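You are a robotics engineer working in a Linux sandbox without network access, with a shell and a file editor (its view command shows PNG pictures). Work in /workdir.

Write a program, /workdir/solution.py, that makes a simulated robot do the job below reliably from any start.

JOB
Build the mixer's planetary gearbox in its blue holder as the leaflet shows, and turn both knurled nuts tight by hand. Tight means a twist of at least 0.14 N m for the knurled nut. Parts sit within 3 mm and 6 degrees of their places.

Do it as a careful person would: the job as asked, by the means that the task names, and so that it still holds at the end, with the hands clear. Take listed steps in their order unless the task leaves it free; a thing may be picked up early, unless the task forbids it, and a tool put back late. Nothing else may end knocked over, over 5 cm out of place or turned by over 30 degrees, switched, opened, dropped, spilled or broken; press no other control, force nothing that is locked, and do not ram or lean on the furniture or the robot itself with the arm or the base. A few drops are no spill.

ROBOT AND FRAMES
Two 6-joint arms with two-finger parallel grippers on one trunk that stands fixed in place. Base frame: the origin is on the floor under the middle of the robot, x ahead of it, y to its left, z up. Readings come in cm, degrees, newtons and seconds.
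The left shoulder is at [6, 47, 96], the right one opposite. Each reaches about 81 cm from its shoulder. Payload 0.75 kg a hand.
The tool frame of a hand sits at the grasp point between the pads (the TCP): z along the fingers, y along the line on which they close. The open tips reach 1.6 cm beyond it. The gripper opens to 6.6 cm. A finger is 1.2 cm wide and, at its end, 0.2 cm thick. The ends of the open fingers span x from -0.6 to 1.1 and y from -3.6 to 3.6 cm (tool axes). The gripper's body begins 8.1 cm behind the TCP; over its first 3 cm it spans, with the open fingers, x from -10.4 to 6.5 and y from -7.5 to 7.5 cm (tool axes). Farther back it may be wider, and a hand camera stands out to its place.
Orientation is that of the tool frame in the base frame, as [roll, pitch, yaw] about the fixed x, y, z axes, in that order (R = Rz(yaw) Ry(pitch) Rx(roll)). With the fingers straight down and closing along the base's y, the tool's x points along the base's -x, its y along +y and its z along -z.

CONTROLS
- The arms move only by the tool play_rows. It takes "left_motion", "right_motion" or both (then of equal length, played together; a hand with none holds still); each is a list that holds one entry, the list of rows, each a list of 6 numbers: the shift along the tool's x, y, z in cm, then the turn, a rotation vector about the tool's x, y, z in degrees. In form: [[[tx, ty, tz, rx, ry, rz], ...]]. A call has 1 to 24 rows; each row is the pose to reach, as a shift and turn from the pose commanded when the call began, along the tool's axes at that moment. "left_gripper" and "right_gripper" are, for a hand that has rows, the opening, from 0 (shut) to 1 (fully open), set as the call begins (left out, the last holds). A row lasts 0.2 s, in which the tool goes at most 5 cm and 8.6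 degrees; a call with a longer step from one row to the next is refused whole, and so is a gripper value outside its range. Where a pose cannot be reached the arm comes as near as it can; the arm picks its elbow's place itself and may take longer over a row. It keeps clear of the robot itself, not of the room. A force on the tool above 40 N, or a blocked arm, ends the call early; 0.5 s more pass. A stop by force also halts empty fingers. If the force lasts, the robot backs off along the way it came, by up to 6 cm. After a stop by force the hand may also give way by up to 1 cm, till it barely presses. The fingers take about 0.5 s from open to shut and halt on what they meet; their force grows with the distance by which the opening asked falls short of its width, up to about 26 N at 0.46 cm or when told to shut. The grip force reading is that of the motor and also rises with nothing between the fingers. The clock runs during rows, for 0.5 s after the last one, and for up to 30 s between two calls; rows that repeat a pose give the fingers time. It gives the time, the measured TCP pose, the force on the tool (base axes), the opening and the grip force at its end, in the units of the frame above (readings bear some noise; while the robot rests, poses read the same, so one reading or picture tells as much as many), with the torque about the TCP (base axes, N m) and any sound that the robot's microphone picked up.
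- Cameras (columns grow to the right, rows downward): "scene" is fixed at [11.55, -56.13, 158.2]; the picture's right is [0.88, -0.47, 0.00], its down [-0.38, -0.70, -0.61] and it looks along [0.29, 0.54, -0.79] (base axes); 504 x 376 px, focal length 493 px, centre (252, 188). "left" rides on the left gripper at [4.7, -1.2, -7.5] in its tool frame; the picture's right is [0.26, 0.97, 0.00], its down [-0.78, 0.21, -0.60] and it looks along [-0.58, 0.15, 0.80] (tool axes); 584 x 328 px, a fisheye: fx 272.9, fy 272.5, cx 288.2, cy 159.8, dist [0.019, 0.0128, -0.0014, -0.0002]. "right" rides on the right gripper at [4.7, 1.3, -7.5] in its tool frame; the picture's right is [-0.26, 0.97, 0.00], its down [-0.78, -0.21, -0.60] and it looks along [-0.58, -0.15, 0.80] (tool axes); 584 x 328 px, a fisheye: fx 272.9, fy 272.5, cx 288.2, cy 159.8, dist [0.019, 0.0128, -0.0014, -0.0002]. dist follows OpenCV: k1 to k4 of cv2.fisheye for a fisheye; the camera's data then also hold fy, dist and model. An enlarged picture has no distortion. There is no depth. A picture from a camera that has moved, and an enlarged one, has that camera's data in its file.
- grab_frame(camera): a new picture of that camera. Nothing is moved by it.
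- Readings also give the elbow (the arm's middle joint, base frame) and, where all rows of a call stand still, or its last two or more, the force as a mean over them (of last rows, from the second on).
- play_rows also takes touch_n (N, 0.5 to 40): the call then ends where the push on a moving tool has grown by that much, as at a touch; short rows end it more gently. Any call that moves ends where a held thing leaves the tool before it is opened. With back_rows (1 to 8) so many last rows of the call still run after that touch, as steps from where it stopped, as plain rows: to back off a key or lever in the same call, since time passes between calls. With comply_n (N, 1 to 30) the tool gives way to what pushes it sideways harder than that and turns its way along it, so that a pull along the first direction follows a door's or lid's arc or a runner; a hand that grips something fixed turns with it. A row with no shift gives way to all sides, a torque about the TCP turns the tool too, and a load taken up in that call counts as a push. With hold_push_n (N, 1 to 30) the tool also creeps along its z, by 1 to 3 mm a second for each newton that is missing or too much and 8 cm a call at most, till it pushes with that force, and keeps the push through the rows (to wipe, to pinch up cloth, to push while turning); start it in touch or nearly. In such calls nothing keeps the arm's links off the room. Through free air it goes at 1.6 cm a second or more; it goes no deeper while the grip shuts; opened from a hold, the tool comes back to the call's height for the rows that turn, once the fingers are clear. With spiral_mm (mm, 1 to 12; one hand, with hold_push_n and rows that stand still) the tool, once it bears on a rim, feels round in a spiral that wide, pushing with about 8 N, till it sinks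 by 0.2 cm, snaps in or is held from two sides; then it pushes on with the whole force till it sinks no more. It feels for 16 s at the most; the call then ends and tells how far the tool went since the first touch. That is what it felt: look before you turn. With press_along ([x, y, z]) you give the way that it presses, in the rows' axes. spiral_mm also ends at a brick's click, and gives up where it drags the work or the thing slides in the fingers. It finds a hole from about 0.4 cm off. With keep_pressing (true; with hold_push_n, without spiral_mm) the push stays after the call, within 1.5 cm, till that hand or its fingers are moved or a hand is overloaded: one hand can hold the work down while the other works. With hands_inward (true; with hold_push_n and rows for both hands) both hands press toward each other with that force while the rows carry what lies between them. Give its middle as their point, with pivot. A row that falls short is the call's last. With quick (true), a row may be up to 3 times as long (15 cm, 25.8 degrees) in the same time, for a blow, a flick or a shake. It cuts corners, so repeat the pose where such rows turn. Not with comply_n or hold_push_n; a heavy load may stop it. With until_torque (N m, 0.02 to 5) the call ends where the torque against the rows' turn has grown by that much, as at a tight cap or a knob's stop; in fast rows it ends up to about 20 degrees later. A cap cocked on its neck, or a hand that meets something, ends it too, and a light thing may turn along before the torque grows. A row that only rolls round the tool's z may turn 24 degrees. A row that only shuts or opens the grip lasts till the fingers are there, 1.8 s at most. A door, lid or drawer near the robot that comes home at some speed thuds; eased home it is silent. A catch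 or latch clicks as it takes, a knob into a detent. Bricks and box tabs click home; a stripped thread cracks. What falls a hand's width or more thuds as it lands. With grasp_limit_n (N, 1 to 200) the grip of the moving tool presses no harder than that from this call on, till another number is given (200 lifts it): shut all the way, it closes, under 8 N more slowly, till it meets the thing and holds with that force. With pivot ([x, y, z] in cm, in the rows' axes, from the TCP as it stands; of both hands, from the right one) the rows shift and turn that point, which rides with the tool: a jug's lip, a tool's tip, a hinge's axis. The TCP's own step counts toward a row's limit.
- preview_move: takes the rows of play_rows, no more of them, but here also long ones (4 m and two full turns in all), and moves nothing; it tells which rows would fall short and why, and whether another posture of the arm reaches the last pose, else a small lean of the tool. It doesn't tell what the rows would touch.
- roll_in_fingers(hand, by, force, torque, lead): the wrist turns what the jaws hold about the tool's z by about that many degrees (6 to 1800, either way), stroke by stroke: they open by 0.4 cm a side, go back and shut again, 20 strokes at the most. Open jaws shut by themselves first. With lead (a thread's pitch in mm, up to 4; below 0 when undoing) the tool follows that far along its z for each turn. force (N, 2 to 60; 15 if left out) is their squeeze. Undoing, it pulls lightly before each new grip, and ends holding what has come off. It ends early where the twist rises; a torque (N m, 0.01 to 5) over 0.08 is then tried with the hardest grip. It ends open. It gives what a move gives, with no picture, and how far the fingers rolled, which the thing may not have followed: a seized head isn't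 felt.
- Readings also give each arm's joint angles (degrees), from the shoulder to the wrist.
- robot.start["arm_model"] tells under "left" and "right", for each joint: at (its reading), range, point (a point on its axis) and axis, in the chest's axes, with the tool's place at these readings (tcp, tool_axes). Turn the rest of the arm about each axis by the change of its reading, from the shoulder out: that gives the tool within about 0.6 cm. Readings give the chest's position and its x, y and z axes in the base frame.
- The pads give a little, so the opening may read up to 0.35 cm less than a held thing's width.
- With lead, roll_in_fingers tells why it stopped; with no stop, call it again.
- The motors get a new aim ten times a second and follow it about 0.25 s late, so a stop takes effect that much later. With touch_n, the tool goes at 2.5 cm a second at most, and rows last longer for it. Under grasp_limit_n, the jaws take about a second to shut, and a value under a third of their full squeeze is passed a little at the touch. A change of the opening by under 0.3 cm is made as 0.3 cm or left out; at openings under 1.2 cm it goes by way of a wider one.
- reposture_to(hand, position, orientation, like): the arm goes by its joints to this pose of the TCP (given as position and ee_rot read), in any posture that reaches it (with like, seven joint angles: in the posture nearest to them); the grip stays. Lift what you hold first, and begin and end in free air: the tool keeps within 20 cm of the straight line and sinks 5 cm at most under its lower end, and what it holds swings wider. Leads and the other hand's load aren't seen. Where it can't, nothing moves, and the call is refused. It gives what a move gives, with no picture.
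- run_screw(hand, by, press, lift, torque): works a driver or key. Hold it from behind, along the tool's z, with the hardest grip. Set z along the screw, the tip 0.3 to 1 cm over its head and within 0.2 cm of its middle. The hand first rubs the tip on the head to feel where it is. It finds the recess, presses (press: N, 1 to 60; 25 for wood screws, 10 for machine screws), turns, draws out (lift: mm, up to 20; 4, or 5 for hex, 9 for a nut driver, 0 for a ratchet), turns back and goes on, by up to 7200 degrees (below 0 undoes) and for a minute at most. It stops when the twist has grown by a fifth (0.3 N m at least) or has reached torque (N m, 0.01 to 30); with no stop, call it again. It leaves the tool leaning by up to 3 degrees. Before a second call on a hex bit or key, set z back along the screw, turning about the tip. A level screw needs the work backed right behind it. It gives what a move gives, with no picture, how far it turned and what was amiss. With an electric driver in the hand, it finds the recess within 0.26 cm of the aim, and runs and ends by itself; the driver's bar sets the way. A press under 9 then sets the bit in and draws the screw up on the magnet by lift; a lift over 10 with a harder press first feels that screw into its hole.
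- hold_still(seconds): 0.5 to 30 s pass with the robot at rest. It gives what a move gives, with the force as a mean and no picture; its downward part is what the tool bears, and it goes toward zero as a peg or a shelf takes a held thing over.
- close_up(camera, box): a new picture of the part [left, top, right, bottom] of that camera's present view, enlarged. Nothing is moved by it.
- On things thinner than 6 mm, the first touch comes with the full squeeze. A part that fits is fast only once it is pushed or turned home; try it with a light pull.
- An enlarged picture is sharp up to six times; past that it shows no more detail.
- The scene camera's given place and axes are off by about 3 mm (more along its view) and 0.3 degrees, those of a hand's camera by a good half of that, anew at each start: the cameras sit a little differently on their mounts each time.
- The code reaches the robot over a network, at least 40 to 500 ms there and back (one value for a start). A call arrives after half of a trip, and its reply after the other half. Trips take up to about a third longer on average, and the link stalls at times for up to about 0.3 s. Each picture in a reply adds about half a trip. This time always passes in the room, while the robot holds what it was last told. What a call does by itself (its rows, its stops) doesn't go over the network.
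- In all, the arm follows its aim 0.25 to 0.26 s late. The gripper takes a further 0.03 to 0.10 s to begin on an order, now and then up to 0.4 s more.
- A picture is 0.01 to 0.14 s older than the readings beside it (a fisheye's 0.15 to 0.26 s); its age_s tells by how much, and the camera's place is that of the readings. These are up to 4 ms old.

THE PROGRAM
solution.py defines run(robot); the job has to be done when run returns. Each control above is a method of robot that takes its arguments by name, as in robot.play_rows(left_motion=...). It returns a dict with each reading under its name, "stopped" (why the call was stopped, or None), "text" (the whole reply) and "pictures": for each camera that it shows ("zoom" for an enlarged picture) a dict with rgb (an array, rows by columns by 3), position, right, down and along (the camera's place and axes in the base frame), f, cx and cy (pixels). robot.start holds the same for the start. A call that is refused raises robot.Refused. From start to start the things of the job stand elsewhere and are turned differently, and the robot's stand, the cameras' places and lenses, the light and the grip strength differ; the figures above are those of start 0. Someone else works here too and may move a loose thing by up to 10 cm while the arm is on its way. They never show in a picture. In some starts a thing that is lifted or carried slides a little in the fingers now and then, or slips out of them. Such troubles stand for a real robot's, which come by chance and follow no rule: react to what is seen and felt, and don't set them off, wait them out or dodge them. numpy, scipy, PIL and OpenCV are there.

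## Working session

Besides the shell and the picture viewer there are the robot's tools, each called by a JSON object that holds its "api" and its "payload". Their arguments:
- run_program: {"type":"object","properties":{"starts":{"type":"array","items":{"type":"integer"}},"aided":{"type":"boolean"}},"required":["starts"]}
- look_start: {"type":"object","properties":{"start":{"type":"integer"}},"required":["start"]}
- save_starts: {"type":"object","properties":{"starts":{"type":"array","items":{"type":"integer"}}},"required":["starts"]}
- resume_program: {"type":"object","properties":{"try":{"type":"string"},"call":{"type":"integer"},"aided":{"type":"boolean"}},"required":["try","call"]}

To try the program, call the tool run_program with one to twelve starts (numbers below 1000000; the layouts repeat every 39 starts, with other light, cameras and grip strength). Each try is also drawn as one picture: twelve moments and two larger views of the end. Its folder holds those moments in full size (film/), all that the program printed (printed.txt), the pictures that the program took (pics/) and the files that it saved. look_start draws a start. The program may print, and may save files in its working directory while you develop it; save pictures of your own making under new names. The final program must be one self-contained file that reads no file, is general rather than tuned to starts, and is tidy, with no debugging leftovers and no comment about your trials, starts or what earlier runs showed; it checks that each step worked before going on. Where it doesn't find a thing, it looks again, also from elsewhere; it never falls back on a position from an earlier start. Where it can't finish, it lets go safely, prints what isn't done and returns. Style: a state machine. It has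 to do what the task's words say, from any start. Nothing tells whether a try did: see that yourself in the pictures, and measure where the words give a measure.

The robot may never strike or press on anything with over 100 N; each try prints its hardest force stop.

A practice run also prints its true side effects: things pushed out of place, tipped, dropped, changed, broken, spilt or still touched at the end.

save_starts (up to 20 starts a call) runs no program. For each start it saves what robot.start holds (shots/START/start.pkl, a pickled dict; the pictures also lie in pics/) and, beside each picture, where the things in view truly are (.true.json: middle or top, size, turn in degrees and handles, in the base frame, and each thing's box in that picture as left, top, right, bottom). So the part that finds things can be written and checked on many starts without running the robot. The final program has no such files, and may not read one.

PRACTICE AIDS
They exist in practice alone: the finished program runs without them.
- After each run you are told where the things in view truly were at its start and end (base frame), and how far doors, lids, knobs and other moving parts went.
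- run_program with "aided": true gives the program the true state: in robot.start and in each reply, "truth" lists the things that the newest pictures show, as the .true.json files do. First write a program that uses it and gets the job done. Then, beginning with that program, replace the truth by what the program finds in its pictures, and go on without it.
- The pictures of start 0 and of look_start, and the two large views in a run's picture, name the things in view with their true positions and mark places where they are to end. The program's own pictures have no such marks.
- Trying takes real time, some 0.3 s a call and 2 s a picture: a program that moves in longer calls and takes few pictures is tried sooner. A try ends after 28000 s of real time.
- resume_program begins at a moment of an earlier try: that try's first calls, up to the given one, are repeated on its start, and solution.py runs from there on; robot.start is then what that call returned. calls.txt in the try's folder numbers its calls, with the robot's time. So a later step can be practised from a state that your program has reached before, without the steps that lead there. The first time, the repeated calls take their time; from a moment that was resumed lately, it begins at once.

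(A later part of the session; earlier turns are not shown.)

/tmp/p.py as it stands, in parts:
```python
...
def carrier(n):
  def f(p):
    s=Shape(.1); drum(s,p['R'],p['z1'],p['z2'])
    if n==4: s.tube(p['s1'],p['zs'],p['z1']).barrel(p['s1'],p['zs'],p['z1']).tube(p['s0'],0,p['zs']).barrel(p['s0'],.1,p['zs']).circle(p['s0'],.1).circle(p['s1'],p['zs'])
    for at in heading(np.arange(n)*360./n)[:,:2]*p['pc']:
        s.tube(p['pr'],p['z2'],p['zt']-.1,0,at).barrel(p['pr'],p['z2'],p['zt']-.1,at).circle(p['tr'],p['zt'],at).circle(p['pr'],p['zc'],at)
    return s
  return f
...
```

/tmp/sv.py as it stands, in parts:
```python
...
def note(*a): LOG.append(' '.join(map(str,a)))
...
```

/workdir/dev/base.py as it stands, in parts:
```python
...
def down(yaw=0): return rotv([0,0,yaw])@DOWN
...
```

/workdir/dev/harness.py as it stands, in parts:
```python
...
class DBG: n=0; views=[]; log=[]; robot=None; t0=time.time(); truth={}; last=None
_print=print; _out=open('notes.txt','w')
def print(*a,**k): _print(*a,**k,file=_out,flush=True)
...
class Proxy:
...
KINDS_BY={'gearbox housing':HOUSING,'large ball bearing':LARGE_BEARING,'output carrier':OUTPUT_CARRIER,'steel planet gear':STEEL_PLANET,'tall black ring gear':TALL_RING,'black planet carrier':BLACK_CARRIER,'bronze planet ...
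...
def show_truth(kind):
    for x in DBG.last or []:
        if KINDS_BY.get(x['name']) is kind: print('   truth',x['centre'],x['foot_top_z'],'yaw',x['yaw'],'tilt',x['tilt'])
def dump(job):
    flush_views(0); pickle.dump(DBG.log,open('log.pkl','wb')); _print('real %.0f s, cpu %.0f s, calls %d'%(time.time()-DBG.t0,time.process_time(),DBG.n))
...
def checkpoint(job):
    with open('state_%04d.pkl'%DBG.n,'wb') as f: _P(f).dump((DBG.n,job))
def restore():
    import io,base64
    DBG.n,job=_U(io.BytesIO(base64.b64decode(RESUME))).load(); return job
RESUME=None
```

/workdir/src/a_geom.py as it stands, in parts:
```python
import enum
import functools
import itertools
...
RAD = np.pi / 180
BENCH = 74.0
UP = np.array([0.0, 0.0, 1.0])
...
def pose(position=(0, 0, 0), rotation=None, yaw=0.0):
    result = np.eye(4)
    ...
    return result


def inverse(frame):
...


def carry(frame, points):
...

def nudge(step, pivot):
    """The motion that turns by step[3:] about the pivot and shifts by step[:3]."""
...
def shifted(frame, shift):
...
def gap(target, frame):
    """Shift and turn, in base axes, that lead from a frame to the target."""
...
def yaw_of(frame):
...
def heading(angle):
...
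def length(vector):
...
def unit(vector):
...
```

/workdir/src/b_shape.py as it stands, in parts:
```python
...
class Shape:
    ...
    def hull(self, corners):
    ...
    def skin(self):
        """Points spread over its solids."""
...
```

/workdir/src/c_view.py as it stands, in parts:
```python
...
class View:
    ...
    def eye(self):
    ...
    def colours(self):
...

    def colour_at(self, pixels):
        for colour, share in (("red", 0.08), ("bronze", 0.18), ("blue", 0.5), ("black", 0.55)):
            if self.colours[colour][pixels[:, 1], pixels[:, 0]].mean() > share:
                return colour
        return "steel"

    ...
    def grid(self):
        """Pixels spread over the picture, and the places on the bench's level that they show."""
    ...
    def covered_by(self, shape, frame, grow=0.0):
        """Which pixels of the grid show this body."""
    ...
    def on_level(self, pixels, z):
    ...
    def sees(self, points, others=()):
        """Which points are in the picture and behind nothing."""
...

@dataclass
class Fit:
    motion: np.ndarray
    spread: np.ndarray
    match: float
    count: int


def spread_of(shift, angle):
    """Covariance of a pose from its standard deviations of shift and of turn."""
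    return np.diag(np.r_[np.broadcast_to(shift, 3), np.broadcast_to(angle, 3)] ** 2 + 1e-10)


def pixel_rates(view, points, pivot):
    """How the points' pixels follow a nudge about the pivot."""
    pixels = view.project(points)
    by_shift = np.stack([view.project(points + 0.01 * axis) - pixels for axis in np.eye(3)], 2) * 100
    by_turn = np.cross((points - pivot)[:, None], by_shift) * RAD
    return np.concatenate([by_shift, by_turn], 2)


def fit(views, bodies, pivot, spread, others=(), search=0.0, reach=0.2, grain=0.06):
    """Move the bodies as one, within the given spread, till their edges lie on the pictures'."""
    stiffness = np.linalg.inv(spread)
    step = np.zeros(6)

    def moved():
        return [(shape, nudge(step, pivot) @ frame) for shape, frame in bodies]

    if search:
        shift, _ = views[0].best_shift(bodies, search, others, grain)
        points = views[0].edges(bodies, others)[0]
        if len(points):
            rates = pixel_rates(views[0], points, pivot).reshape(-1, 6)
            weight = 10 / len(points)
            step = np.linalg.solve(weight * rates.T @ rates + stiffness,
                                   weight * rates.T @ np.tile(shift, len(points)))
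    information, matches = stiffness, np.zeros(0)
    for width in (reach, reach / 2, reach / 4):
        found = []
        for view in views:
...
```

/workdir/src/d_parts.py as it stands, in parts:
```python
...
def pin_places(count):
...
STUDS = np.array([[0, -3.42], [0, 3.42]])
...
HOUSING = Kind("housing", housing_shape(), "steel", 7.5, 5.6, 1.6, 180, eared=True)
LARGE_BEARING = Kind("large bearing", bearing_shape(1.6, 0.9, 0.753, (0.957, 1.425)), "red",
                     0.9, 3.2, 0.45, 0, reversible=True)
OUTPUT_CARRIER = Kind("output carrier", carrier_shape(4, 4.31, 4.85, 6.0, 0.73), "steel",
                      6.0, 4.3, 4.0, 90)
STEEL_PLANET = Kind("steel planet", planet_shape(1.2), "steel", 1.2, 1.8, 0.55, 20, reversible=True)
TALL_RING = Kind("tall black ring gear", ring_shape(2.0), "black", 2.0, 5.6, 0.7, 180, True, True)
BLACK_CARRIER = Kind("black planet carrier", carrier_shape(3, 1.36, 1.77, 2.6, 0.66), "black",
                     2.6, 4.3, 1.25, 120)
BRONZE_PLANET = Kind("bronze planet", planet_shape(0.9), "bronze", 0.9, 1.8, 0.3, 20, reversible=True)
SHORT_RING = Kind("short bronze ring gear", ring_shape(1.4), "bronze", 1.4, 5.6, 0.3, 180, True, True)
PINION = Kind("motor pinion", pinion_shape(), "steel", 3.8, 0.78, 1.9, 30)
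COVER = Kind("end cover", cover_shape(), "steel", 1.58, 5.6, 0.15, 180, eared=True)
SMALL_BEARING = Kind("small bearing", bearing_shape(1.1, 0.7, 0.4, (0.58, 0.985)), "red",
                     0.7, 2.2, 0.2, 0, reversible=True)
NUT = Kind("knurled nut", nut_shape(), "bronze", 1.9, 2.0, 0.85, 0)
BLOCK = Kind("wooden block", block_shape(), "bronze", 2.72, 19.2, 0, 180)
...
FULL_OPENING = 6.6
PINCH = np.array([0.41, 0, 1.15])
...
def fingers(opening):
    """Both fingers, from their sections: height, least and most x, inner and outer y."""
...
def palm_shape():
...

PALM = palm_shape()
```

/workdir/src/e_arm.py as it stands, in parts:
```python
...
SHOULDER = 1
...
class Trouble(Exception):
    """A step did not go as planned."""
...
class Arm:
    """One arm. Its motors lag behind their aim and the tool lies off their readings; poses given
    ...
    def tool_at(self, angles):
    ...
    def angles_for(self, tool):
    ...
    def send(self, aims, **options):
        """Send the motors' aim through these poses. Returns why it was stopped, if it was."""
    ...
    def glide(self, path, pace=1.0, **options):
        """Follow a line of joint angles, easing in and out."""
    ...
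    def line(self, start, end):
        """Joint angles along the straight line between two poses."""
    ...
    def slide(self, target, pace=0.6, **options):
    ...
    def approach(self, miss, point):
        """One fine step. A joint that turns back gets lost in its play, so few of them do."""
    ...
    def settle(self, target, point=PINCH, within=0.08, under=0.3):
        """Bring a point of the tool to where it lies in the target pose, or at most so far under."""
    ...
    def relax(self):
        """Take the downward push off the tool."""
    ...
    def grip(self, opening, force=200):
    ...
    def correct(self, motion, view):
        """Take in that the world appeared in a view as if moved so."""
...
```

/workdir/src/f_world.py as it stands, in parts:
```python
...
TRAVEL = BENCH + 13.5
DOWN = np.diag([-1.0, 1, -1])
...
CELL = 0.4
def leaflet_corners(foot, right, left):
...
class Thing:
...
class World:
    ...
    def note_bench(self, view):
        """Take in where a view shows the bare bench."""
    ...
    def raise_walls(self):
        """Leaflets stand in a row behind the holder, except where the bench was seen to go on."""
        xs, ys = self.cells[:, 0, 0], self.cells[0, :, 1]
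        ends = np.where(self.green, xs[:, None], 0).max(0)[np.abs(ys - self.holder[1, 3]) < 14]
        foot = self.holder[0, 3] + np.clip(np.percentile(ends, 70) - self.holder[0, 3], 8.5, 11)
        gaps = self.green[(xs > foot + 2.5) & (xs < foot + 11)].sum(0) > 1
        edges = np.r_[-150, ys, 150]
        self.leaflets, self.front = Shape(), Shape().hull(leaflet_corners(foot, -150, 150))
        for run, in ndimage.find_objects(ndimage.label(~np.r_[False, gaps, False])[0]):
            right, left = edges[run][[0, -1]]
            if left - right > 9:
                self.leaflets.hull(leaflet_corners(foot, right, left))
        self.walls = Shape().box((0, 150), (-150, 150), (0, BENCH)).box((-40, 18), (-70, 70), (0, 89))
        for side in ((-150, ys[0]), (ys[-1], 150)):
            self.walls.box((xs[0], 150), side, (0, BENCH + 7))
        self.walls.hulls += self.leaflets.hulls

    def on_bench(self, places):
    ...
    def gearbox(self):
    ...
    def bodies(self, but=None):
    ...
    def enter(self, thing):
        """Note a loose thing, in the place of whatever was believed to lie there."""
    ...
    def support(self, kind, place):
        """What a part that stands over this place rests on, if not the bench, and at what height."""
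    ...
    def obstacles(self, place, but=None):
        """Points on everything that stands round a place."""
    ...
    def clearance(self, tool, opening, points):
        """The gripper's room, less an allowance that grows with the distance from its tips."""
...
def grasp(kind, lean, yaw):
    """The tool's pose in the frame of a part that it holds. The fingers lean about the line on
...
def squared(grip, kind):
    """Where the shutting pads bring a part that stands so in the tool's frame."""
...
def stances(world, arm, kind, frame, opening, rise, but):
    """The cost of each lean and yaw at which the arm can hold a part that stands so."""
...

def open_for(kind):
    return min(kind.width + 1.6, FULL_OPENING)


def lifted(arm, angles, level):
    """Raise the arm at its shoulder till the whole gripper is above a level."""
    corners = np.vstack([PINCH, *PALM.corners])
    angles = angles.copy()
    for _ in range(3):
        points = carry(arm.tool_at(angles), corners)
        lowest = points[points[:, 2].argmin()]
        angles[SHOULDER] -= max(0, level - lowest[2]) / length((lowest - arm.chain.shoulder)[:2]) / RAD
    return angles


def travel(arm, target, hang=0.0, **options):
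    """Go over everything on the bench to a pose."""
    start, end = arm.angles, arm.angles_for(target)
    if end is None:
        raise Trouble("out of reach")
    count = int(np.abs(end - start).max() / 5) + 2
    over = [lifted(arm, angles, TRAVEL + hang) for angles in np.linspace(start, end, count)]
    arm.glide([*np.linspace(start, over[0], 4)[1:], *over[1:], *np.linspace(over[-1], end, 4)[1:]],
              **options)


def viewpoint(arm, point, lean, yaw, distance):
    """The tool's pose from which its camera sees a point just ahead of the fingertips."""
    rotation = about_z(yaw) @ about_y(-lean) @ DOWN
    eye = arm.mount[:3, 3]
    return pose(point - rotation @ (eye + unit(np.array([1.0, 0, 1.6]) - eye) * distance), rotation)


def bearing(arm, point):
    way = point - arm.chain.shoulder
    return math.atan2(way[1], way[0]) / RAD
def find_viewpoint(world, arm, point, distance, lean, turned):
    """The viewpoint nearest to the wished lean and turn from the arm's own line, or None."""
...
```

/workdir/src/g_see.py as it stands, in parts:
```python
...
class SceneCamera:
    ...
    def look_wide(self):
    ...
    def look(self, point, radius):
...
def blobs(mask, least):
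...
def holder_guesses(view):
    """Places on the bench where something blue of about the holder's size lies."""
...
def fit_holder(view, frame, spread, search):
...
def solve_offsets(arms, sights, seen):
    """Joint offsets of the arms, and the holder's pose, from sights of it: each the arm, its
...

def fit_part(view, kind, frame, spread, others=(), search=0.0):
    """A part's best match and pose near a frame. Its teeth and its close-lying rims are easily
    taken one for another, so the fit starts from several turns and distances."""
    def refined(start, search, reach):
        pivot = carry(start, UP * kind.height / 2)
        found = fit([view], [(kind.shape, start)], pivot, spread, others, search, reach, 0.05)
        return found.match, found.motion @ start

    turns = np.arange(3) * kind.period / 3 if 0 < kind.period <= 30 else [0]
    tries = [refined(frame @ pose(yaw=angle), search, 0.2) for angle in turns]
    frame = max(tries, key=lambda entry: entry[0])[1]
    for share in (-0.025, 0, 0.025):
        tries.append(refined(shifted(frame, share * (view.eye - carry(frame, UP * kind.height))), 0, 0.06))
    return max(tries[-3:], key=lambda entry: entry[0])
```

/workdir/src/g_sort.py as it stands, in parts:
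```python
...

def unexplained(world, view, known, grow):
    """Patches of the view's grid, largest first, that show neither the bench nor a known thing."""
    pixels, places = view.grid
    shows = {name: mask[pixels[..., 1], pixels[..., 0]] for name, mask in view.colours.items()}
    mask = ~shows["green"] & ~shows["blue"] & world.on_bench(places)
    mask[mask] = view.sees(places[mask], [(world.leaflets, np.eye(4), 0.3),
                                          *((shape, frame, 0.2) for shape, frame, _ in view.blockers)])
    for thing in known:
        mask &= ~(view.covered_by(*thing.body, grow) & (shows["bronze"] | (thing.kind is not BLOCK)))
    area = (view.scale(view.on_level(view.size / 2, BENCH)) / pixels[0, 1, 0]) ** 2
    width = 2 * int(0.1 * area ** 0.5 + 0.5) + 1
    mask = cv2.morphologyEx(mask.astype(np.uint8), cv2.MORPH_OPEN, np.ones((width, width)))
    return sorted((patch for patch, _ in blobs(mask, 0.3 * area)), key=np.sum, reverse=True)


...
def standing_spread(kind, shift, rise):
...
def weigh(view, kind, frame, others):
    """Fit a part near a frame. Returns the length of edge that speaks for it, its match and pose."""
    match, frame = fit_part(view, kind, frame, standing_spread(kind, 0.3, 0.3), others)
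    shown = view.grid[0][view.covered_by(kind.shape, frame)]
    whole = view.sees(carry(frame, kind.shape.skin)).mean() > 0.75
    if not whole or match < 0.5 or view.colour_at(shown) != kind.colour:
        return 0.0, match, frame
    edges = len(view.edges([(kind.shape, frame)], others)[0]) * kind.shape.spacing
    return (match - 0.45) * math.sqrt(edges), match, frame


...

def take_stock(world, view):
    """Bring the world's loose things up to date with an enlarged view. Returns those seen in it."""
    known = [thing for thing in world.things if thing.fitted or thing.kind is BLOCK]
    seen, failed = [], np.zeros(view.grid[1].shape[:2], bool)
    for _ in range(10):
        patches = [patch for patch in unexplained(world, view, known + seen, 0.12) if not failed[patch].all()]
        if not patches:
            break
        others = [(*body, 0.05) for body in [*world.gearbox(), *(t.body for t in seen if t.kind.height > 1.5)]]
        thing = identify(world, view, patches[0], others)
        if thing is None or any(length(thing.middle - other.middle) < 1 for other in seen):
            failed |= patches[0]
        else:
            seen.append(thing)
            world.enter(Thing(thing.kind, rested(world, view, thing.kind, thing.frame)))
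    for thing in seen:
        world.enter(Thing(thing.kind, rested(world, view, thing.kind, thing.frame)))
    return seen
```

View /workdir/v/w14.png

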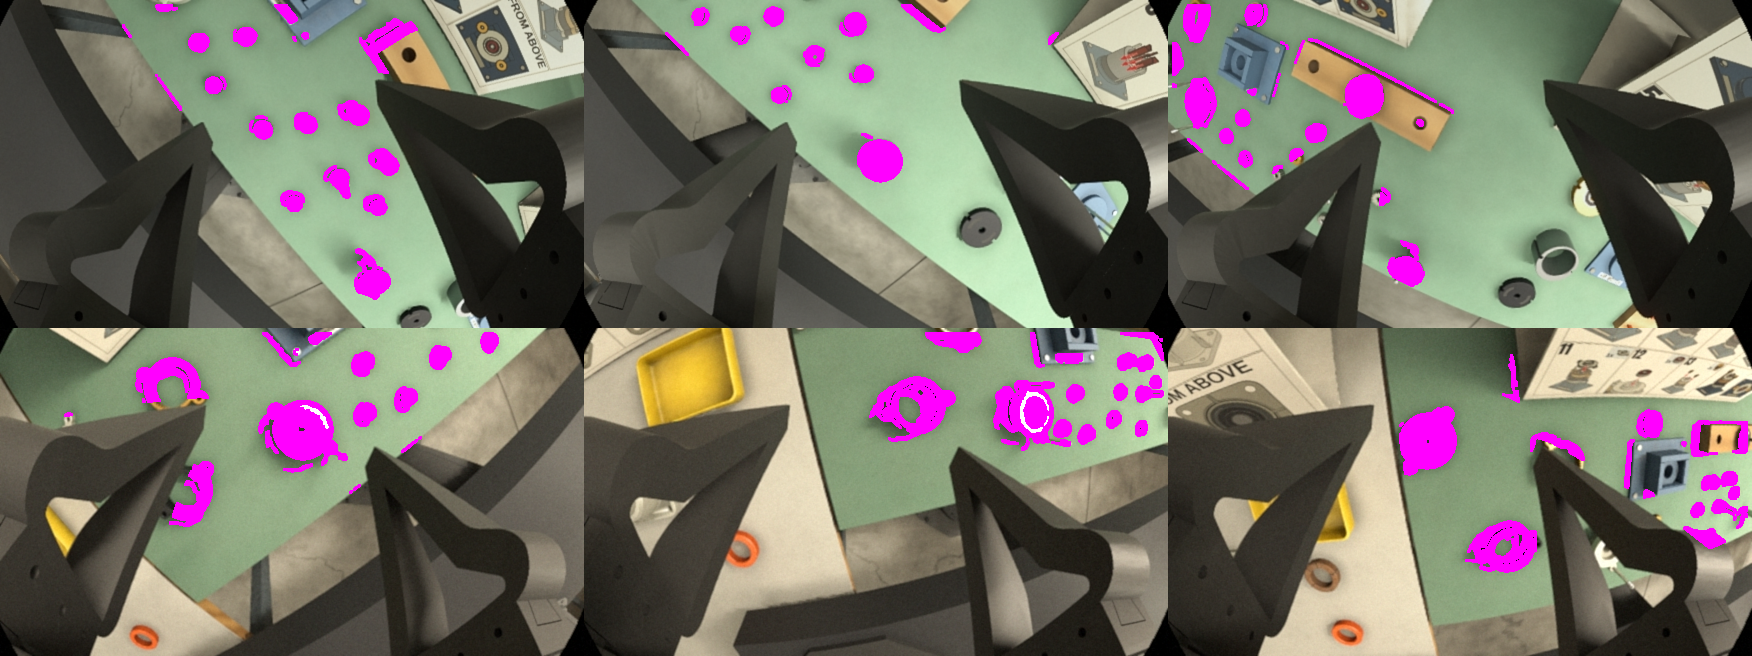

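```bash
cd /workdir; python3 - <<'P'
def sub(f,a,b):
    s=open(f).read(); assert s.count(a)==1,(f,a,s.count(a)); open(f,'w').write(s.replace(a,b))
f='src/g_sort.py'
sub(f,'''def unexplained(world, view, known, grow):''','''def unexplained(world, view, known, grow, thinnest):''')
sub(f,'''        mask &= ~(view.covered_by(*thing.body, grow) & (shows["bronze"] | (thing.kind is not BLOCK)))
''','''        if thing.kind is BLOCK:
            mask &= ~(view.covered_by(*thing.body, 0.7) & shows["bronze"])
        else:
            mask &= ~view.covered_by(*thing.body, grow)
''')
sub(f,"    width = 2 * int(0.1 * area ** 0.5 + 0.5) + 1\n","    width = 2 * int(thinnest * area ** 0.5 / 2) + 1\n")
sub(f,'''    shown = view.grid[0][view.covered_by(kind.shape, frame)]
    whole = view.sees(carry(frame, kind.shape.skin)).mean() > 0.75
    if not whole or match < 0.5 or view.colour_at(shown) != kind.colour:
''','''    if (match < 0.5 or view.sees(carry(frame, kind.shape.skin)).mean() < 0.75
            or view.colour_of(kind.shape, frame, others) != kind.colour):
''')
sub(f,"unexplained(world, view, known + seen, 0.12)","unexplained(world, view, known + seen, 0.12, 0.2)")
sub(f,'''        others = [(*body, 0.05) for body in [*world.gearbox(), *(t.body for t in seen if t.kind.height > 1.5)]]
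''','''        others = [(*body, 0.05) for body in world.gearbox()] + [
            (thing.kind.shape, shifted(thing.frame, 1.5 * unit(view.eye - thing.middle)), 0.12)
            for thing in seen if thing.kind.height > 2.5]
''')
sub(f,'''def take_stock''','''def find_block(world, view):
    pixels, places = view.grid
    wood = view.colours["bronze"] & world.on_bench(places)
    wood[wood] = view.sees(places[wood], [(world.leaflets, np.eye(4), 0.3)])
    for patch, _ in blobs(ndimage.binary_opening(wood, iterations=3), 1500):
        top = view.on_level(pixels[patch], BENCH + BLOCK.height)[:, :2].astype(np.float32)
        middle, (first, second), angle = cv2.minAreaRect(top)
        frame = pose([*middle, BENCH], yaw=angle + 90 * (first > second))
        found = fit([view], [(BLOCK.shape, frame)], frame[:3, 3], spread_of([3, 3, 0.01], [0.01, 0.01, 3]),
                    search=6, reach=0.8, grain=0.15)
        note("block", found.match, found.count, max(first, second))
        if max(first, second) > 9 and found.match > 0.5 and found.count > 110:
            world.enter(Thing(BLOCK, found.motion @ frame))


def vanished(view, thing):
    """Whether a view shows bare bench where a loose thing was."""
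    covered = view.covered_by(*thing.body)
    return view.sees(thing.middle[None])[0] and covered.any() and view.colours["green"][covered].mean() > 0.9


def take_stock''')
sub('src/c_view.py','''    def colour_at(self, pixels):
        for colour, share in (("red", 0.08), ("bronze", 0.18), ("blue", 0.5), ("black", 0.55)):
            if self.colours[colour][pixels[:, 1], pixels[:, 0]].mean() > share:
''','''    def colour_of(self, shape, frame, others=()):
        pixels = self.grid[0][self.covered_by(shape, frame)]
        pixels = pixels[self.sees(self.on_level(pixels, frame[2, 3] + shape.skin[:, 2].mean()), others)]
        for colour, share in (("red", 0.08), ("bronze", 0.18), ("blue", 0.5), ("black", 0.55)):
            if self.colours[colour][pixels[:, 1], pixels[:, 0]].sum() > share * len(pixels):
''')
f='src/f_world.py'
sub(f,'''        self.leaflets, self.front = Shape(), Shape().hull(leaflet_corners(foot, -150, 150))
''','''        self.leaflets, self.foot = Shape(), foot
''')
s=open(f).read()
a=s.index('def lifted'); b=s.index('def viewpoint')
s=s[:a]+'''def lifted(arm, angles, level):
    """Raise the arm at its shoulder till the whole gripper is above a level."""
    angles = angles.copy()
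    for _ in range(3):
        points = carry(arm.tool_at(angles), HAND_CORNERS)
        lowest = points[points[:, 2].argmin()]
        angles[SHOULDER] -= max(0, level - lowest[2]) / length((lowest - arm.chain.shoulder)[:2]) / RAD
    return angles


def drawn_back(arm, angles, foot):
    """Draw the arm back till the whole gripper is before the row of leaflets."""
    tool = arm.tool_at(angles)
    x, _, z = carry(tool, HAND_CORNERS).T
    depth = (x - foot - (z - BENCH) * 15 / 27)[z < BENCH + 31].max(initial=-9) + 4
    back = arm.angles_for(shifted(tool, (-depth, 0, 0))) if depth > 0 else None
    return angles if back is None else back


def travel(arm, target, foot, hang=0.0, **options):
    """Go over everything on the bench, and before the leaflets, to a pose."""
    start, end = arm.angles, arm.angles_for(target)
    if end is None:
        raise Trouble("out of reach")
    count = int(np.abs(end - start).max() / 5) + 2
    over = [lifted(arm, angles, TRAVEL + hang) for angles in np.linspace(start, end, count)]
    path = [start, over[0], *(drawn_back(arm, angles, foot) for angles in over), over[-1], end]
    arm.glide([angles for pair in itertools.pairwise(path) for angles in np.linspace(*pair, 4)[1:]], **options)


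'''+s[b:]
open(f,'w').write(s)
sub('src/d_parts.py','PALM = palm_shape()','PALM = palm_shape()\nHAND_CORNERS = np.vstack([PINCH, *PALM.corners])')
P
cat > src/h_job.py <<'P'
# ----------------------------------------------------------------------------------------------
# The job.
# ----------------------------------------------------------------------------------------------


@dataclass
class Step:
    kind: Kind
    host: int | None  # the step whose part carries this one
    place: tuple  # in the host's frame
    entry: float  # the height over its seat at which it first meets the gearbox
    release: float  # the height at which the fingers have to let go


STEPS = [
    Step(HOUSING, None, (0, 0, 2.4), 1.2, 0),
    Step(LARGE_BEARING, 0, (0, 0, 1.7), 0.9, 0.5),
    Step(OUTPUT_CARRIER, 0, (0, 0, -1.6), 4.2, 0.3),
    *(Step(STEEL_PLANET, 2, (*at, 4.85), 1.15, 0.7) for at in pin_places(4)),
    Step(TALL_RING, 0, (0, 0, 2.6), 4.9, 0),
    Step(BLACK_CARRIER, 2, (0, 0, 4.9), 1.15, 0.2),
    *(Step(BRONZE_PLANET, 8, (*at, 1.77), 0.83, 0.3) for at in pin_places(3)),
    Step(SHORT_RING, 0, (0, 0, 4.6), 2.9, 0),
    Step(PINION, 8, (0, 0, 1.77), 0.9, 0),
    Step(COVER, 0, (0, 0, 6.0), 2.85, 0),
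    Step(SMALL_BEARING, 14, (0, 0, 0.88), 1.95, 0.55),
    *(Step(NUT, 0, (*at, 6.7), 0.8, 0.6) for at in STUDS),
]
STATIONS = [(5, -15), (9, -30), (-10, -30), (-11, -11), (-11, 9), (4, 8), (9, 29), (-9, 27)]


class State(enum.Enum):
    FIND_HOLDER, CALIBRATE, SURVEY, CHOOSE, SEARCH, PICK, INSERT, SET_DOWN, CHECK, RECOVER, \
        GIVE_UP, FINISH, END = range(13)


class Job:
    def __init__(self, robot):
        self.robot = robot
        self.arms = [Arm(robot, name) for name in ("left", "right")]
        self.scene = SceneCamera(robot)
        self.world = None
        self.arm = None  # the one at work; the other is parked
        self.plan = None
        self.grip = None  # the held part's pose in the tool's frame
        self.built = []
        self.setbacks = 0
        self.last_seen = None  # where a part went missing
        self.state = State.FIND_HOLDER

    def run(self):
        while self.state is not State.END:
            try:
                self.state = getattr(self, self.state.name.lower())()
            except (Trouble, self.robot.Refused) as trouble:
                print(f"{self.state.name.lower()}: {trouble}")
                self.setbacks += 1
                if self.state in (State.GIVE_UP, State.FINISH):
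                    self.state = State.END
                else:
                    self.state = State.RECOVER if self.setbacks < 6 and self.world else State.GIVE_UP

    @property
    def step(self):
        return STEPS[len(self.built)]

    def seat(self, step):
        base = self.world.holder if step.host is None else self.built[step.host].frame
        return pose(carry(base, step.place), yaw=yaw_of(base))

    def lacking(self):
        needed = collections.Counter(step.kind for step in STEPS)
        return needed - collections.Counter(thing.kind for thing in self.world.things)

    # Moving about ------------------------------------------------------------------------------

    def go(self, arm, target, hang=0.0, **options):
        if self.arm not in (None, arm):
            self.park(self.arm)
        self.arm = arm
        travel(arm, target, self.world.foot, hang, **options)

    def park(self, arm):
        arm.correction = np.eye(4)
        travel(arm, pose(arm.chain.shoulder + (24, 0, 8), DOWN), self.world.foot if self.world else 99)

    # Getting to know the bench -----------------------------------------------------------------

    def seek_holder(self, camera):
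        for guess in holder_guesses(camera.look_wide()):
            view = camera.look(guess[:3, 3] + 2 * UP, 9)
            found = fit_holder(view, guess, spread_of([3, 3, 0.01], [0.01, 0.01, 2]), 5)
            if found.match > 0.55:
                return pose([*(found.motion @ guess)[:2, 3], BENCH], yaw=yaw_of(found.motion))
        return None

    def find_holder(self):
        holder = self.seek_holder(self.scene)
        for arm in self.arms:
            self.park(arm)
            if holder is None:
                holder = self.seek_holder(self.scene)
        if holder is None:
            raise Trouble("the blue holder is not to be seen")
        self.world = World(holder)
        return State.CALIBRATE

    def calibrate(self):
        world, seen, sights = self.world, self.world.holder, []
        for arm in self.arms:
            glimpses = []
            stands = [(28, 25, 0), (22, 30, 35), (22, 30, -35), (22, 5, 0), (21, -20, 30), (19, -35, 20), (19, -30, -25)]
            for distance, lean, turned in stands:
                target = find_viewpoint(world, arm, world.holder[:3, 3] + 2 * UP, distance, lean, turned)
                if target is None:
                    continue
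                self.go(arm, target)
                known = any(arm is sight[0] for sight in sights)
                view = arm.look(world.holder[:3, 3] + 2 * UP, 9 if known else 14)
                found = fit_holder(view, world.holder, spread_of(1, 2) if known else spread_of(2, 4), 2.5 if known else 6)
                if found.match > 0.55:
                    sights.append((arm, arm.angles, inverse(view.frame) @ found.motion @ world.holder))
                    world.holder = solve_offsets(self.arms, sights, seen)
                if distance == 28 or lean == -35:
                    glimpses.append(self.find_fingers(arm))
            found = fit(glimpses, [(fingers(FULL_OPENING), np.eye(4))], np.zeros(3), spread_of(0.2, 0.01), reach=0.35)
            note("fingers", found.match, found.motion[:3, 3], len(sights))
            arm.mount = inverse(found.motion) @ arm.mount
            world.holder = solve_offsets(self.arms, sights, seen)
            note(arm.offsets, world.holder[:3, 3], yaw_of(world.holder))
        self.world = World(world.holder)
        return State.SURVEY

    def find_fingers(self, arm):
        view = arm.look(carry(arm.tool, [0.3, 0, 1]), 4.5)
        view.blockers, view.frame = [], arm.mount
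        return view

    def look_round(self, point, fresh, lean=-20, turned=0):
        """Look at the bench round a point, and closely at whatever is not among the fresh things."""
        world = self.world
        arm = self.arms[int(point[1] < world.holder[1, 3] / 2)]
        arm.correction = np.eye(4)
        target = find_viewpoint(world, arm, point, 30, lean, turned)
        if target is None:
            return
        self.go(arm, target, **{arm.name + "_gripper": 1.0})
        wide = arm.look_wide()
        world.note_bench(wide)
        world.things = [thing for thing in world.things if thing.fitted or not vanished(wide, thing)]
        find_block(world, wide)
        tried = length(wide.grid[1] - point) > 13
        for _ in range(16):
            known = [thing for thing in world.things if thing.fitted or thing.kind is BLOCK] + fresh
            patches = [patch for patch in unexplained(world, wide, known, 0.7, 0.6) if tried[patch].mean() < 0.6]
            if not patches:
                break
            places = wide.on_level(wide.grid[0][patches[0]], BENCH + 1)
            middle = (places.min(0) + places.max(0)) / 2
            radius = np.clip(length(places - middle).max() + 2, 5, 9)
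            fresh += take_stock(world, arm.look(middle, radius))
            tried |= patches[0] | (length(wide.grid[1] - middle) < 3)

    def survey(self):
        fresh = []
        for ahead, left in STATIONS:
            self.look_round(self.world.holder[:3, 3] + (ahead, left, 0), fresh)
        return State.SEARCH if self.lacking() else State.CHOOSE

    def search(self):
        """Look again for what is lacking: first where it was last, then everywhere from other sides."""
        points = [self.world.holder[:3, 3] + (ahead, left, 0) for ahead, left in [(0, 0), *STATIONS]]
        if self.last_seen is not None:
            points = sorted([self.last_seen, *points], key=lambda point: length(point - self.last_seen))
        for lean, turned in ((-20, 0), (0, 35), (-30, -35)):
            fresh = []
            for point in points:
                if not self.lacking():
                    return State.CHOOSE
                self.look_round(point, fresh, lean, turned)
        if self.step.kind in self.lacking():
            raise Trouble(f"the {self.step.kind.name} is not to be found")
        return State.CHOOSE

    # Choosing what to move ---------------------------------------------------------------------

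    def choose(self):
        world = self.world
        if len(self.built) == len(STEPS):
            return State.FINISH
        step = self.step
        loose = [thing for thing in world.things if not thing.fitted and thing.kind is not BLOCK]
        wanted = [thing for thing in loose if thing.kind is step.kind]
        if not wanted:
            return State.SEARCH
        for thing in loose:
            below = world.support(thing.kind, thing.frame[:3, 3])[0]
            by_holder = length((thing.middle - world.holder[:3, 3])[:2]) < 8 and thing.kind.height > 2.5
            if below in wanted or (by_holder and thing not in wanted):
                self.plan = plan_aside(world, self.arms, thing)
                if self.plan:
                    return State.PICK
        goal = shifted(self.seat(step), UP * step.release)
        plans = [plan_transfer(world, self.arms, thing, goal, step.entry + 3) for thing in wanted]
        self.plan = min(filter(None, plans), key=lambda plan: plan.cost, default=None)
        if self.plan is None:
            raise Trouble(f"there is no way to bring the {step.kind.name} to its place")
        self.plan.step = step
        return State.PICK

    # Taking a part -----------------------------------------------------------------------------

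    def locate(self, search):
        """Look at the loose part; correct where it lies and how the arm stands to the bench."""
        arm, thing, kind = self.arm, self.plan.thing, self.plan.thing.kind
        view = arm.look(thing.middle, kind.size * 0.6 + search + 0.6)
        others = [(*body, 0.05) for body in self.world.bodies(thing)]
        match, frame = fit_part(view, kind, thing.frame, standing_spread(kind, search, 0.4), others, search)
        note("locate", kind.name, match, gap(frame, thing.frame), view.colour_of(kind.shape, frame, others))
        if match < 0.45 or view.colour_of(kind.shape, frame, others) != kind.colour:
            raise Trouble(f"the {kind.name} is not where it was")
        thing.frame = pose([*frame[:2, 3], thing.frame[2, 3]], yaw=yaw_of(frame))
        arm.correct(frame @ inverse(thing.frame), view)

    def pick(self):
        plan = self.plan
        arm, thing, kind = plan.arm, plan.thing, plan.thing.kind
        note("==", kind.name, arm.name, plan.lean, plan.pick_yaw, plan.place_yaw, plan.cost)
        yaw = yaw_of(thing.frame) + plan.pick_yaw

        def target(height=0.0):
            turned = plan.pick_yaw if kind.eared else yaw - yaw_of(thing.frame)
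            return shifted(thing.frame @ grasp(kind, plan.lean, turned), UP * height)

        above = kind.height - kind.grip + 2.5
        back = -heading(yaw) * above * max(0, math.tan(plan.lean * RAD) - 0.2)
        arm.correction = np.eye(4)
        self.go(arm, shifted(target(above), back), **{arm.name + "_gripper": 1.0})
        self.locate(1.7)
        arm.grip(open_for(kind))
        near = min(1.2, above - 2)
        arm.glide(arm.line(arm.tool, target(above - 1.7)) + arm.line(target(above - 1.7), target(near)), 0.5)
        self.locate(0.4)
        arm.settle(target(0.5), within=0.12)
        arm.settle(target(0.06), within=0.1, under=0.1)
        arm.grip(0, 12)
        arm.grip(0)
        note("opening", arm.opening, arm.miss(target(), PINCH))
        if abs(arm.opening + 0.1 - kind.width) > 0.3:
            raise Trouble(f"the fingers did not shut on the {kind.name}")
        self.grip = squared(inverse(arm.tool) @ thing.frame, kind)
        start = arm.tool
        arm.slide(shifted(start, UP * 1.2), 0.15)
        arm.slide(shifted(start, UP * 5), 0.5)
        self.check_grip(arm.look(carry(arm.tool @ self.grip, UP * kind.height / 2), kind.size * 0.55 + 0.6))
        return State.INSERT if plan.step else State.SET_DOWN

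    def check_grip(self, view):
        """Follow the part in the fingers: by a little, or by more if it has clearly slid."""
        arm, thing, kind = self.arm, self.plan.thing, self.plan.thing.kind
        held, pinch, spin = arm.tool @ self.grip, carry(arm.tool, PINCH), 1 if kind.period else 0.01
        firm = fit([view], [(kind.shape, held)], pinch, spread_of([0.1, 0.1, 0.03], [0.2, 0.2, 3 * spin]), reach=0.15)
        slid = fit([view], [(kind.shape, held)], pinch, spread_of(0.3, [4, 4, 6 * spin]), search=0.7)
        found = slid if slid.match > firm.match + 0.08 else firm
        note("grip", firm.match, gap(firm.motion @ held, held), *(("SLID", slid.match, gap(slid.motion @ held, held)) if found is slid else ()))
        if found.match < 0.4:
            raise Trouble(f"the {kind.name} is not in the fingers")
        thing.frame = found.motion @ held
        self.grip = inverse(arm.tool) @ thing.frame

    # Putting it in -----------------------------------------------------------------------------

    def sight_gearbox(self, point, search=0.0):
        """Look at the gearbox; correct how the arm stands to it, and how far its carrier has turned."""
        arm, world = self.arm, self.world
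        view = arm.look(point, 5.5)
        held = [] if self.grip is None else [(self.plan.thing.kind.shape, arm.tool @ self.grip, 0.08)]
        found = fit([view], world.gearbox(), point, spread_of(0.4, 0.7), held, search, 0.25)
        arm.correct(found.motion, view)
        note("gearbox", found.match, found.count, gap(found.motion @ pose(point), pose(point)))
        held = [(shape, arm.tool @ self.grip, grow) for shape, _, grow in held]
        for first, last in ((2, 8), (8, 14)):
            if first < len(self.built) <= last:
                follow_carrier(world, view, self.built[first], held)
        return view

    def lower(self, target, step):
        """Feed the held part down. Where it is held up, feel round under a light push."""
        arm, foot = self.arm, self.grip[:3, 3]
        free, touches, held_at, trace = [arm.force[2]], 0, np.inf, []
        for _ in range(80):
            miss = arm.miss(target(step.release), foot)
            height, aside = step.release - miss[2], length(miss[:2])
            push = arm.force[2] - np.median(free)
            trace.append("%.2f/%.2f/%.0f" % (height - step.entry, aside, push))
            if height < held_at - 0.25:
                touches, held_at = 0, height
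            nearly = -miss[2] < min(0.25, (step.entry - step.release) / 3)
            if miss[2] > -0.06 or touches > (2 if nearly else 26):
                break
            if push > 2.5 and height < step.entry + 0.3:
                touches += 1
                miss[:2] += heading(55.0 * touches)[:2] * min(0.2, 0.02 + 0.012 * touches) * (touches > 3)
                miss[2] = np.clip((push - 5) / 25, -0.08, 0.15)
            elif height > step.entry - 0.15:
                miss[2] = -np.clip(height - step.entry - 0.1, 0.2 if aside < 0.08 else 0.02, 0.3)
            else:
                miss[2] = max(miss[2] - 0.05, -0.4)
                miss[:2] *= max(0, 1 - 0.05 / aside)
            if height > step.entry + 0.15:
                free.append(arm.force[2])
            arm.approach(miss, foot)
        note("down", *trace, "left", height - step.release)
        if push > 2.5:
            arm.relax()

    def carrying_to(self, goal, height):
        """The tool's pose that holds the part so high over its goal."""
        plan, kind = self.plan, self.plan.thing.kind
        turned = yaw_of(grasp(kind, plan.lean, plan.place_yaw) @ self.grip)
        turned = 180 * round(turned / 180) if kind.eared else turned + yaw_of(plan.goal) - yaw_of(goal)
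        return shifted(goal, UP * height) @ pose(yaw=turned) @ inverse(self.grip)

    def insert(self):
        arm, step, kind = self.arm, self.step, self.step.kind
        entry = step.entry

        def target(height):
            return self.carrying_to(self.seat(step), height)

        def watch(search=0.0):
            self.check_grip(self.sight_gearbox(self.seat(step)[:3, 3] + UP * entry, search))
            miss = arm.miss(target(0), self.grip[:3, 3])
            note("seen", miss, "over entry", -miss[2] - entry)
            return -miss[2], length(miss[:2])

        arm.correction = np.eye(4)
        self.go(arm, target(max(entry + 1.5, BENCH + 10.5 - self.seat(step)[2, 3] - kind.grip)), kind.grip + 0.5)
        height, _ = watch(1.0)
        if height > entry + 1.7:
            arm.glide(arm.line(arm.tool, target(height)) + arm.line(target(height), target(entry + 1.2)), 0.4)
        for tries_left in (3, 2, 1, 0):
            arm.settle(target(entry + 0.6), self.grip[:3, 3], 0.12)
            watch()
            self.lower(target, step)
            height, aside = watch()
            show_truth(kind)
            if height < step.release + (0.3 if aside < 0.07 else 0.15) or height < entry - 2:
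                break
            if tries_left < 2 and height < entry - 0.35:
                break
            arm.slide(target(entry + 0.9), 0.2)
            if not tries_left:
                raise Trouble(f"the {kind.name} does not go in")
        self.let_go(target(0) @ self.grip)
        return State.CHECK

    def let_go(self, resting):
        """Open as far as there is room, and rise."""
        arm, thing, kind = self.arm, self.plan.thing, self.plan.thing.kind
        points = self.world.obstacles(resting[:3, 3] + UP * kind.grip, thing)
        widths = [width for width in np.linspace(open_for(kind), kind.width + 0.5, 4)
                  if self.world.clearance(shifted(arm.tool, UP * 0.2), width, points) > 0.1]
        start = arm.tool
        thing.frame, self.grip = resting, None
        arm.grip(max(widths, default=kind.width + 0.5))
        arm.slide(shifted(start, UP * 1.2), 0.15)
        arm.slide(shifted(start, UP * max(3, resting[2, 3] + kind.height + 3 - start[2, 3], BENCH + 12 - start[2, 3])), 0.4)
        arm.grip(FULL_OPENING)

    def check(self):
        world, thing, kind = self.world, self.plan.thing, self.plan.thing.kind
        goal, thing.fitted = thing.frame, True
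        self.built.append(thing)
        view = self.sight_gearbox(goal[:3, 3])
        others = [(*body, 0.02) for body in world.bodies(thing)]
        match, frame = fit_part(view, kind, thing.frame, standing_spread(kind, 0.1, 0.3), others)
        note("placed", match, gap(frame, thing.frame))
        near = thing.frame[:2, 3] + np.clip(frame[:2, 3] - thing.frame[:2, 3], -0.06, 0.06) / 2
        thing.frame = pose([*near, goal[2, 3]], yaw=yaw_of(frame))
        self.setbacks = 0
        return State.CHOOSE

    def set_down(self):
        arm, plan, kind = self.arm, self.plan, self.plan.thing.kind
        arm.correction = np.eye(4)
        self.go(arm, self.carrying_to(plan.goal, 3), kind.grip + 0.5)
        self.check_grip(arm.look(carry(arm.tool @ self.grip, UP * kind.height / 2), kind.size * 0.55 + 0.6))
        arm.slide(self.carrying_to(plan.goal, 1.5), 0.4)
        arm.settle(self.carrying_to(plan.goal, 1.2), self.grip[:3, 3], 0.3)
        free, trace = [arm.force[2]], []
        for _ in range(30):
            miss = arm.miss(self.carrying_to(plan.goal, -1), self.grip[:3, 3])
            trace.append("%.2f/%.0f" % (-1 - miss[2], arm.force[2]))
            if miss[2] > 0 or arm.force[2] > np.median(free[:4]) + 4:
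                break
            free.append(arm.force[2])
            arm.approach(np.r_[0, 0, -0.2, miss[3:]], self.grip[:3, 3])
        note("set down", *trace)
        arm.relax()
        resting = arm.tool @ self.grip
        self.let_go(pose([*resting[:2, 3], BENCH], yaw=yaw_of(resting)))
        self.locate(0.8)
        return State.CHOOSE

    # When things go wrong ----------------------------------------------------------------------

    def recover(self):
        arm, plan = self.arm, self.plan
        if plan is None:
            return State.SEARCH
        kind = plan.thing.kind
        arm.send([arm.aim])
        if self.grip is not None and abs(arm.opening + 0.1 - kind.width) < 0.4:
            arm.slide(shifted(arm.tool, UP * 5), 0.2)
            self.plan = plan_aside(self.world, [arm], plan.thing, plan)
            if self.plan:
                return State.SET_DOWN
            self.plan = plan
            return State.GIVE_UP
        self.grip, self.plan = None, None
        if not plan.thing.fitted:
            self.world.things = [thing for thing in self.world.things if thing is not plan.thing]
        self.last_seen = np.r_[arm.tool[:2, 3], BENCH]
        if arm.asked == 0:
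            arm.grip(arm.opening + 0.8)
        arm.slide(shifted(arm.tool, UP * 5), 0.3)
        return State.SEARCH

    def give_up(self):
        print("Not done:", ", ".join(step.kind.name for step in STEPS[len(self.built):]))
        return State.FINISH

    def finish(self):
        if self.arm:
            self.park(self.arm)
        return State.END


def run(robot):
    Job(robot).run()
P
python3 - <<'P'
def sub(f,a,b):
    s=open(f).read(); assert s.count(a)==1,(f,a,s.count(a)); open(f,'w').write(s.replace(a,b))
sub('/workdir/src/a_geom.py','import enum\n','import collections\nimport enum\n')
f='/workdir/src/f_world.py'; s=open(f).read()
a=s.index('@dataclass\nclass Plan'); b=s.index('def open_for')
s=s[:a]+'''@dataclass
class Plan:
    arm: Arm
    thing: Thing
    goal: np.ndarray
    lean: float
    pick_yaw: float
    place_yaw: float
    cost: float
    step: object = None  # None if the part is only set aside


def plan_transfer(world, arms, thing, goal, rise, held=None):
    """The easiest way for one arm to take a part, unless it holds it, and bring it to the goal."""
    kind, plans = thing.kind, []
    for arm in arms:
        if held:
            picks = {(held.lean, held.pick_yaw): 0}
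        else:
            picks = stances(world, arm, kind, thing.frame, open_for(kind), 5, thing)
        places = stances(world, arm, kind, goal, kind.width + 0.5, rise, thing) if picks else {}
        for (lean, pick_yaw), (same, place_yaw) in itertools.product(picks, places):
            if lean == same and not (kind.eared and (pick_yaw - place_yaw) % 180):
                sight = ((lean + 26 - kind.slant) / 40) ** 2 + (lean / 32) ** 2
                plans.append(Plan(arm, thing, goal, lean, pick_yaw, place_yaw,
                                  picks[lean, pick_yaw] + places[lean, place_yaw] + sight))
    return min(plans, key=lambda plan: plan.cost, default=None)


def plan_aside(world, arms, thing, held=None):
    """A way to bring a part to a roomy place on the bench."""
    free = world.bench.copy()
    free[world.cells[..., 0] > world.foot - 6] = False
    for shape, frame in world.bodies(thing):
        cells = np.round((carry(frame, shape.skin)[:, :2] - world.cells[0, 0, :2]) / CELL).astype(int)
        free[tuple(np.clip(cells, 0, np.array(free.shape) - 1).T)] = False
    room = ndimage.distance_transform_edt(np.pad(free, 1))[1:-1, 1:-1] * CELL - thing.kind.size / 2
    away = length((world.cells - world.holder[:3, 3])[..., :2])
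    merit = np.where((room > 1.5) & (away > 12), np.minimum(room, 5) - away / 15, -np.inf)
    for _ in range(5):
        if merit.max() > -np.inf:
            place = world.cells[np.unravel_index(merit.argmax(), merit.shape)]
            goal = pose([*place[:2], BENCH], yaw=yaw_of(world.holder))
            if plan := plan_transfer(world, arms, thing, goal, 5, held):
                return plan
            merit[length(world.cells - place) < 7] = -np.inf
    return None


'''+s[b:]
open(f,'w').write(s)
sub('/workdir/src/g_see.py','def fit_part(','''def follow_carrier(world, view, carrier, held):
    """A carrier turns freely in the gearbox: find how far it has turned, with the planets on it."""
    riders = [thing for thing in world.things if thing.fitted and thing.kind.period == 20
              and 0 < thing.frame[2, 3] - carrier.frame[2, 3] < carrier.kind.height]
    group, pivot = [carrier, *riders], carrier.frame[:3, 3]
    others = held + [(*thing.body, 0.02) for thing in world.things if thing.fitted and thing not in group]
    spread = spread_of([0.03, 0.03, 0.002], [0.01, 0.01, 3])

    def tried(angle):
        start = nudge(np.r_[0, 0, 0, 0, 0, angle], pivot)
        found = fit([view], [(thing.kind.shape, start @ thing.frame) for thing in group], pivot, spread, others, reach=0.12)
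        return found.match - 0.04 * (angle != 0), found.motion @ start

    match, motion = max(map(tried, np.arange(-40, 41, 8)), key=lambda entry: entry[0])
    note("carrier", match, gap(motion @ carrier.frame, carrier.frame))
    for thing in group:
        thing.frame = motion @ thing.frame


def fit_part(''')
P
cat > dev/t1.py <<'P'
UPTO=16
def judge(job):
    thing=job.built[-1]; step=STEPS[len(job.built)-1]
    xs=[x for x in DBG.last or [] if KINDS_BY.get(x['name']) is thing.kind]
    x=min(xs,key=lambda x:length(np.array(x['centre'])-thing.middle),default=None)
    if x is None: print('   no truth'); return True
    ok=x['tilt']<4 and abs(x['foot_top_z'][0]-job.seat(step)[2,3])<.35
    print('   TRUTH',x['centre'],x['foot_top_z'],'tilt',x['tilt'],'seat z %.2f'%job.seat(step)[2,3],'' if ok else 'BAD')
    return ok
class Stop(Exception): pass
_choose=Job.choose
def _c(job):
    if getattr(job,'judged',None)!=len(job.built):
        job.judged=len(job.built); checkpoint(job)
        if not job.built: note('STOCK',[(t.kind.name,t.frame[:3,3].round(1).tolist()) for t in job.world.things if t.frame[2,3]>74.01 or t.kind is NUT],len(job.world.things))
        elif not judge(job): raise Stop
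    if len(job.built)>=UPTO: raise Stop
    return _choose(job)
Job.choose=_c
def run(robot):
    DBG.robot=robot=Proxy(robot); job=restore() if RESUME else Job(robot)
    try: job.run()
    except Stop: pass
    except Exception: traceback.print_exc()
    finally: _print('built',len(job.built)); dump(job)
P
sed -i 's/unexplained(w,v,\[w.things\[0\]\],.5)/unexplained(w,v,[w.things[0]],.5,.6)/; s/w.note_bench(v); im/w.note_bench(v); LOG.clear(); find_block(w,v); print(LOG) if LOG else 0; im/' /tmp/sv.py
./mk harness t1; OMP_NUM_THREADS=1 python3 /tmp/sv.py runs/025_start{19,3} > /tmp/o1 2>&1 & OMP_NUM_THREADS=1 python3 /tmp/sv.py runs/025_start{5,14} 2>&1 | sed 's/np.float64//g' | cut -c1-200; wait; cat /tmp/o1 | sed 's/np.float64//g' | cut -c1-200
```

```text
['block 0.7625366184963949 324 8.92919921875', 'block 0.7067981241601462 324 7.97680139541626']
runs/025_start5 19s 16 nuts [array([ 38. , -23.8,  75. ]), array([ 43.9, -14.1,  75. ])] [('black planet carrier', (2.0))] [((-151.0), (-40.0), (8.8)), ((-26.0), (17.0), (8.8)), ((35.0), (149.0), (8.8
['block 0.6559212982941133 117 7.549189567565918']
MISSED 48 small ball bearing
  ident 3.9 motor pinion:0.62/0.77/1.21 small bearing:0.61/0.57/0.67 large bearing:0.31/0.18/0.00
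  ident 3.0 knurled nut:0.74/0.54/0.29 steel planet:0.52/0.39/0.00 bronze planet:0.51/0.38/0.00
  ident 2.1 steel planet:0.69/0.89/1.38 motor pinion:0.32/0.32/0.00
  ident 2.3 large bearing:0.40/0.19/0.00 steel planet:0.52/0.45/0.00 motor pinion:0.61/0.00/0.00
  ident 2.0 steel planet:0.48/0.80/0.00 motor pinion:0.27/0.33/0.00
MISSED 55 small ball bearing
  ident 3.8 motor pinion:0.61/0.77/1.22 large bearing:0.32/0.15/0.00 steel planet:0.40/0.36/0.00
  ident 2.5 steel planet:0.64/0.89/1.36 motor pinion:0.34/0.31/0.00
  ident 2.7 steel planet:0.34/0.46/0.00 bronze planet:0.33/0.37/0.00 motor pinion:0.23/0.29/0.00
  ident 2.3 motor pinion:0.61/0.76/0.09 large bearing:0.41/0.18/0.00 steel planet:0.51/0.45/0.00
  ident 2.5 steel planet:0.69/0.84/1.05 motor pinion:0.35/0.31/0.00
['block 0.7453443054756954 331 9.210430145263672', 'block 0.7468213697647805 331 8.337376594543457']
runs/025_start14 25s 16 nuts [array([ 41.8, -10.1,  75. ])] [('motor pinion', (0.7)), ('black planet carrier', (2.7))] [((-161.0), (-39.0), (9.6)), ((-21.0), (21.0), (9.6)), ((35.0), (139.0), (9.6))]
['block 0.7692660451225108 225 17.987947463989258']
['block 0.22273336197363167 205 15.836628913879395']
['block 0.7547535244438113 223 8.06877326965332']
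runs/025_start19 12s 14 nuts [] [] [((-140.0), (-39.0), (10.0)), ((-21.0), (22.0), (10.0)), ((35.0), (160.0), (10.0))]
['block 0.5616013478353773 146 8.745828628540039']
MISSED 51 bronze planet gear
  ident 2.4 motor pinion:0.53/0.62/0.64 steel planet:0.37/0.36/0.00 bronze planet:0.37/0.32/0.00
  ident 2.1 steel planet:0.59/0.74/0.91 motor pinion:0.30/0.29/0.00
  ident 2.3 steel planet:0.59/0.56/0.00 bronze planet:0.54/0.50/0.00 motor pinion:0.45/0.82/0.00
  ident 4.0 housing:0.20/0.15/0.00 output carrier:0.28/0.15/0.00 steel planet:0.23/0.15/0.00
  ident 1.4 steel planet:0.28/0.30/0.00 motor pinion:0.26/0.43/0.00
['block 0.7480867533223614 332 9.120996475219727', 'block 0.7479850877685114 332 8.271136283874512']
MISSED 73 bronze planet gear
  ident 2.4 small bearing:0.92/0.86/2.37 large bearing:0.51/0.21/0.00 steel planet:0.52/0.40/0.00
  ident 2.5 motor pinion:0.60/0.78/1.28 steel planet:0.40/0.33/0.00 bronze planet:0.38/0.36/0.00
  ident 6.8 output carrier:0.26/0.17/0.00 steel planet:0.27/0.26/0.00 end cover:0.21/0.10/0.00
  ident 2.3 steel planet:0.59/0.91/1.41 motor pinion:0.34/0.32/0.00
  ident 2.4 steel planet:0.59/0.76/0.00 bronze planet:0.52/0.47/0.00 motor pinion:0.55/0.34/0.00
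  ident 2.5 steel planet:0.49/0.85/0.00 motor pinion:0.29/0.35/0.00
MISSED 74 bronze planet gear
  ident 2.5 motor pinion:0.58/0.77/1.23 steel planet:0.37/0.29/0.00 bronze planet:0.41/0.31/0.00
  ident 2.4 steel planet:0.62/0.89/1.38 motor pinion:0.36/0.29/0.00
  ident 2.4 steel planet:0.57/0.72/0.00 bronze planet:0.49/0.47/0.00 motor pinion:0.52/0.00/0.00
  ident 1.4 steel planet:0.36/0.35/0.00
  ident 1.4 steel planet:0.21/0.07/0.00
runs/025_start3 24s 16 nuts [] [('black planet carrier', (2.7)), ('motor pinion', (0.9))] [((-161.0), (-39.0), (9.2)), ((-21.0), (21.0), (9.2)), ((35.0), (139.0), (9.2))]
```

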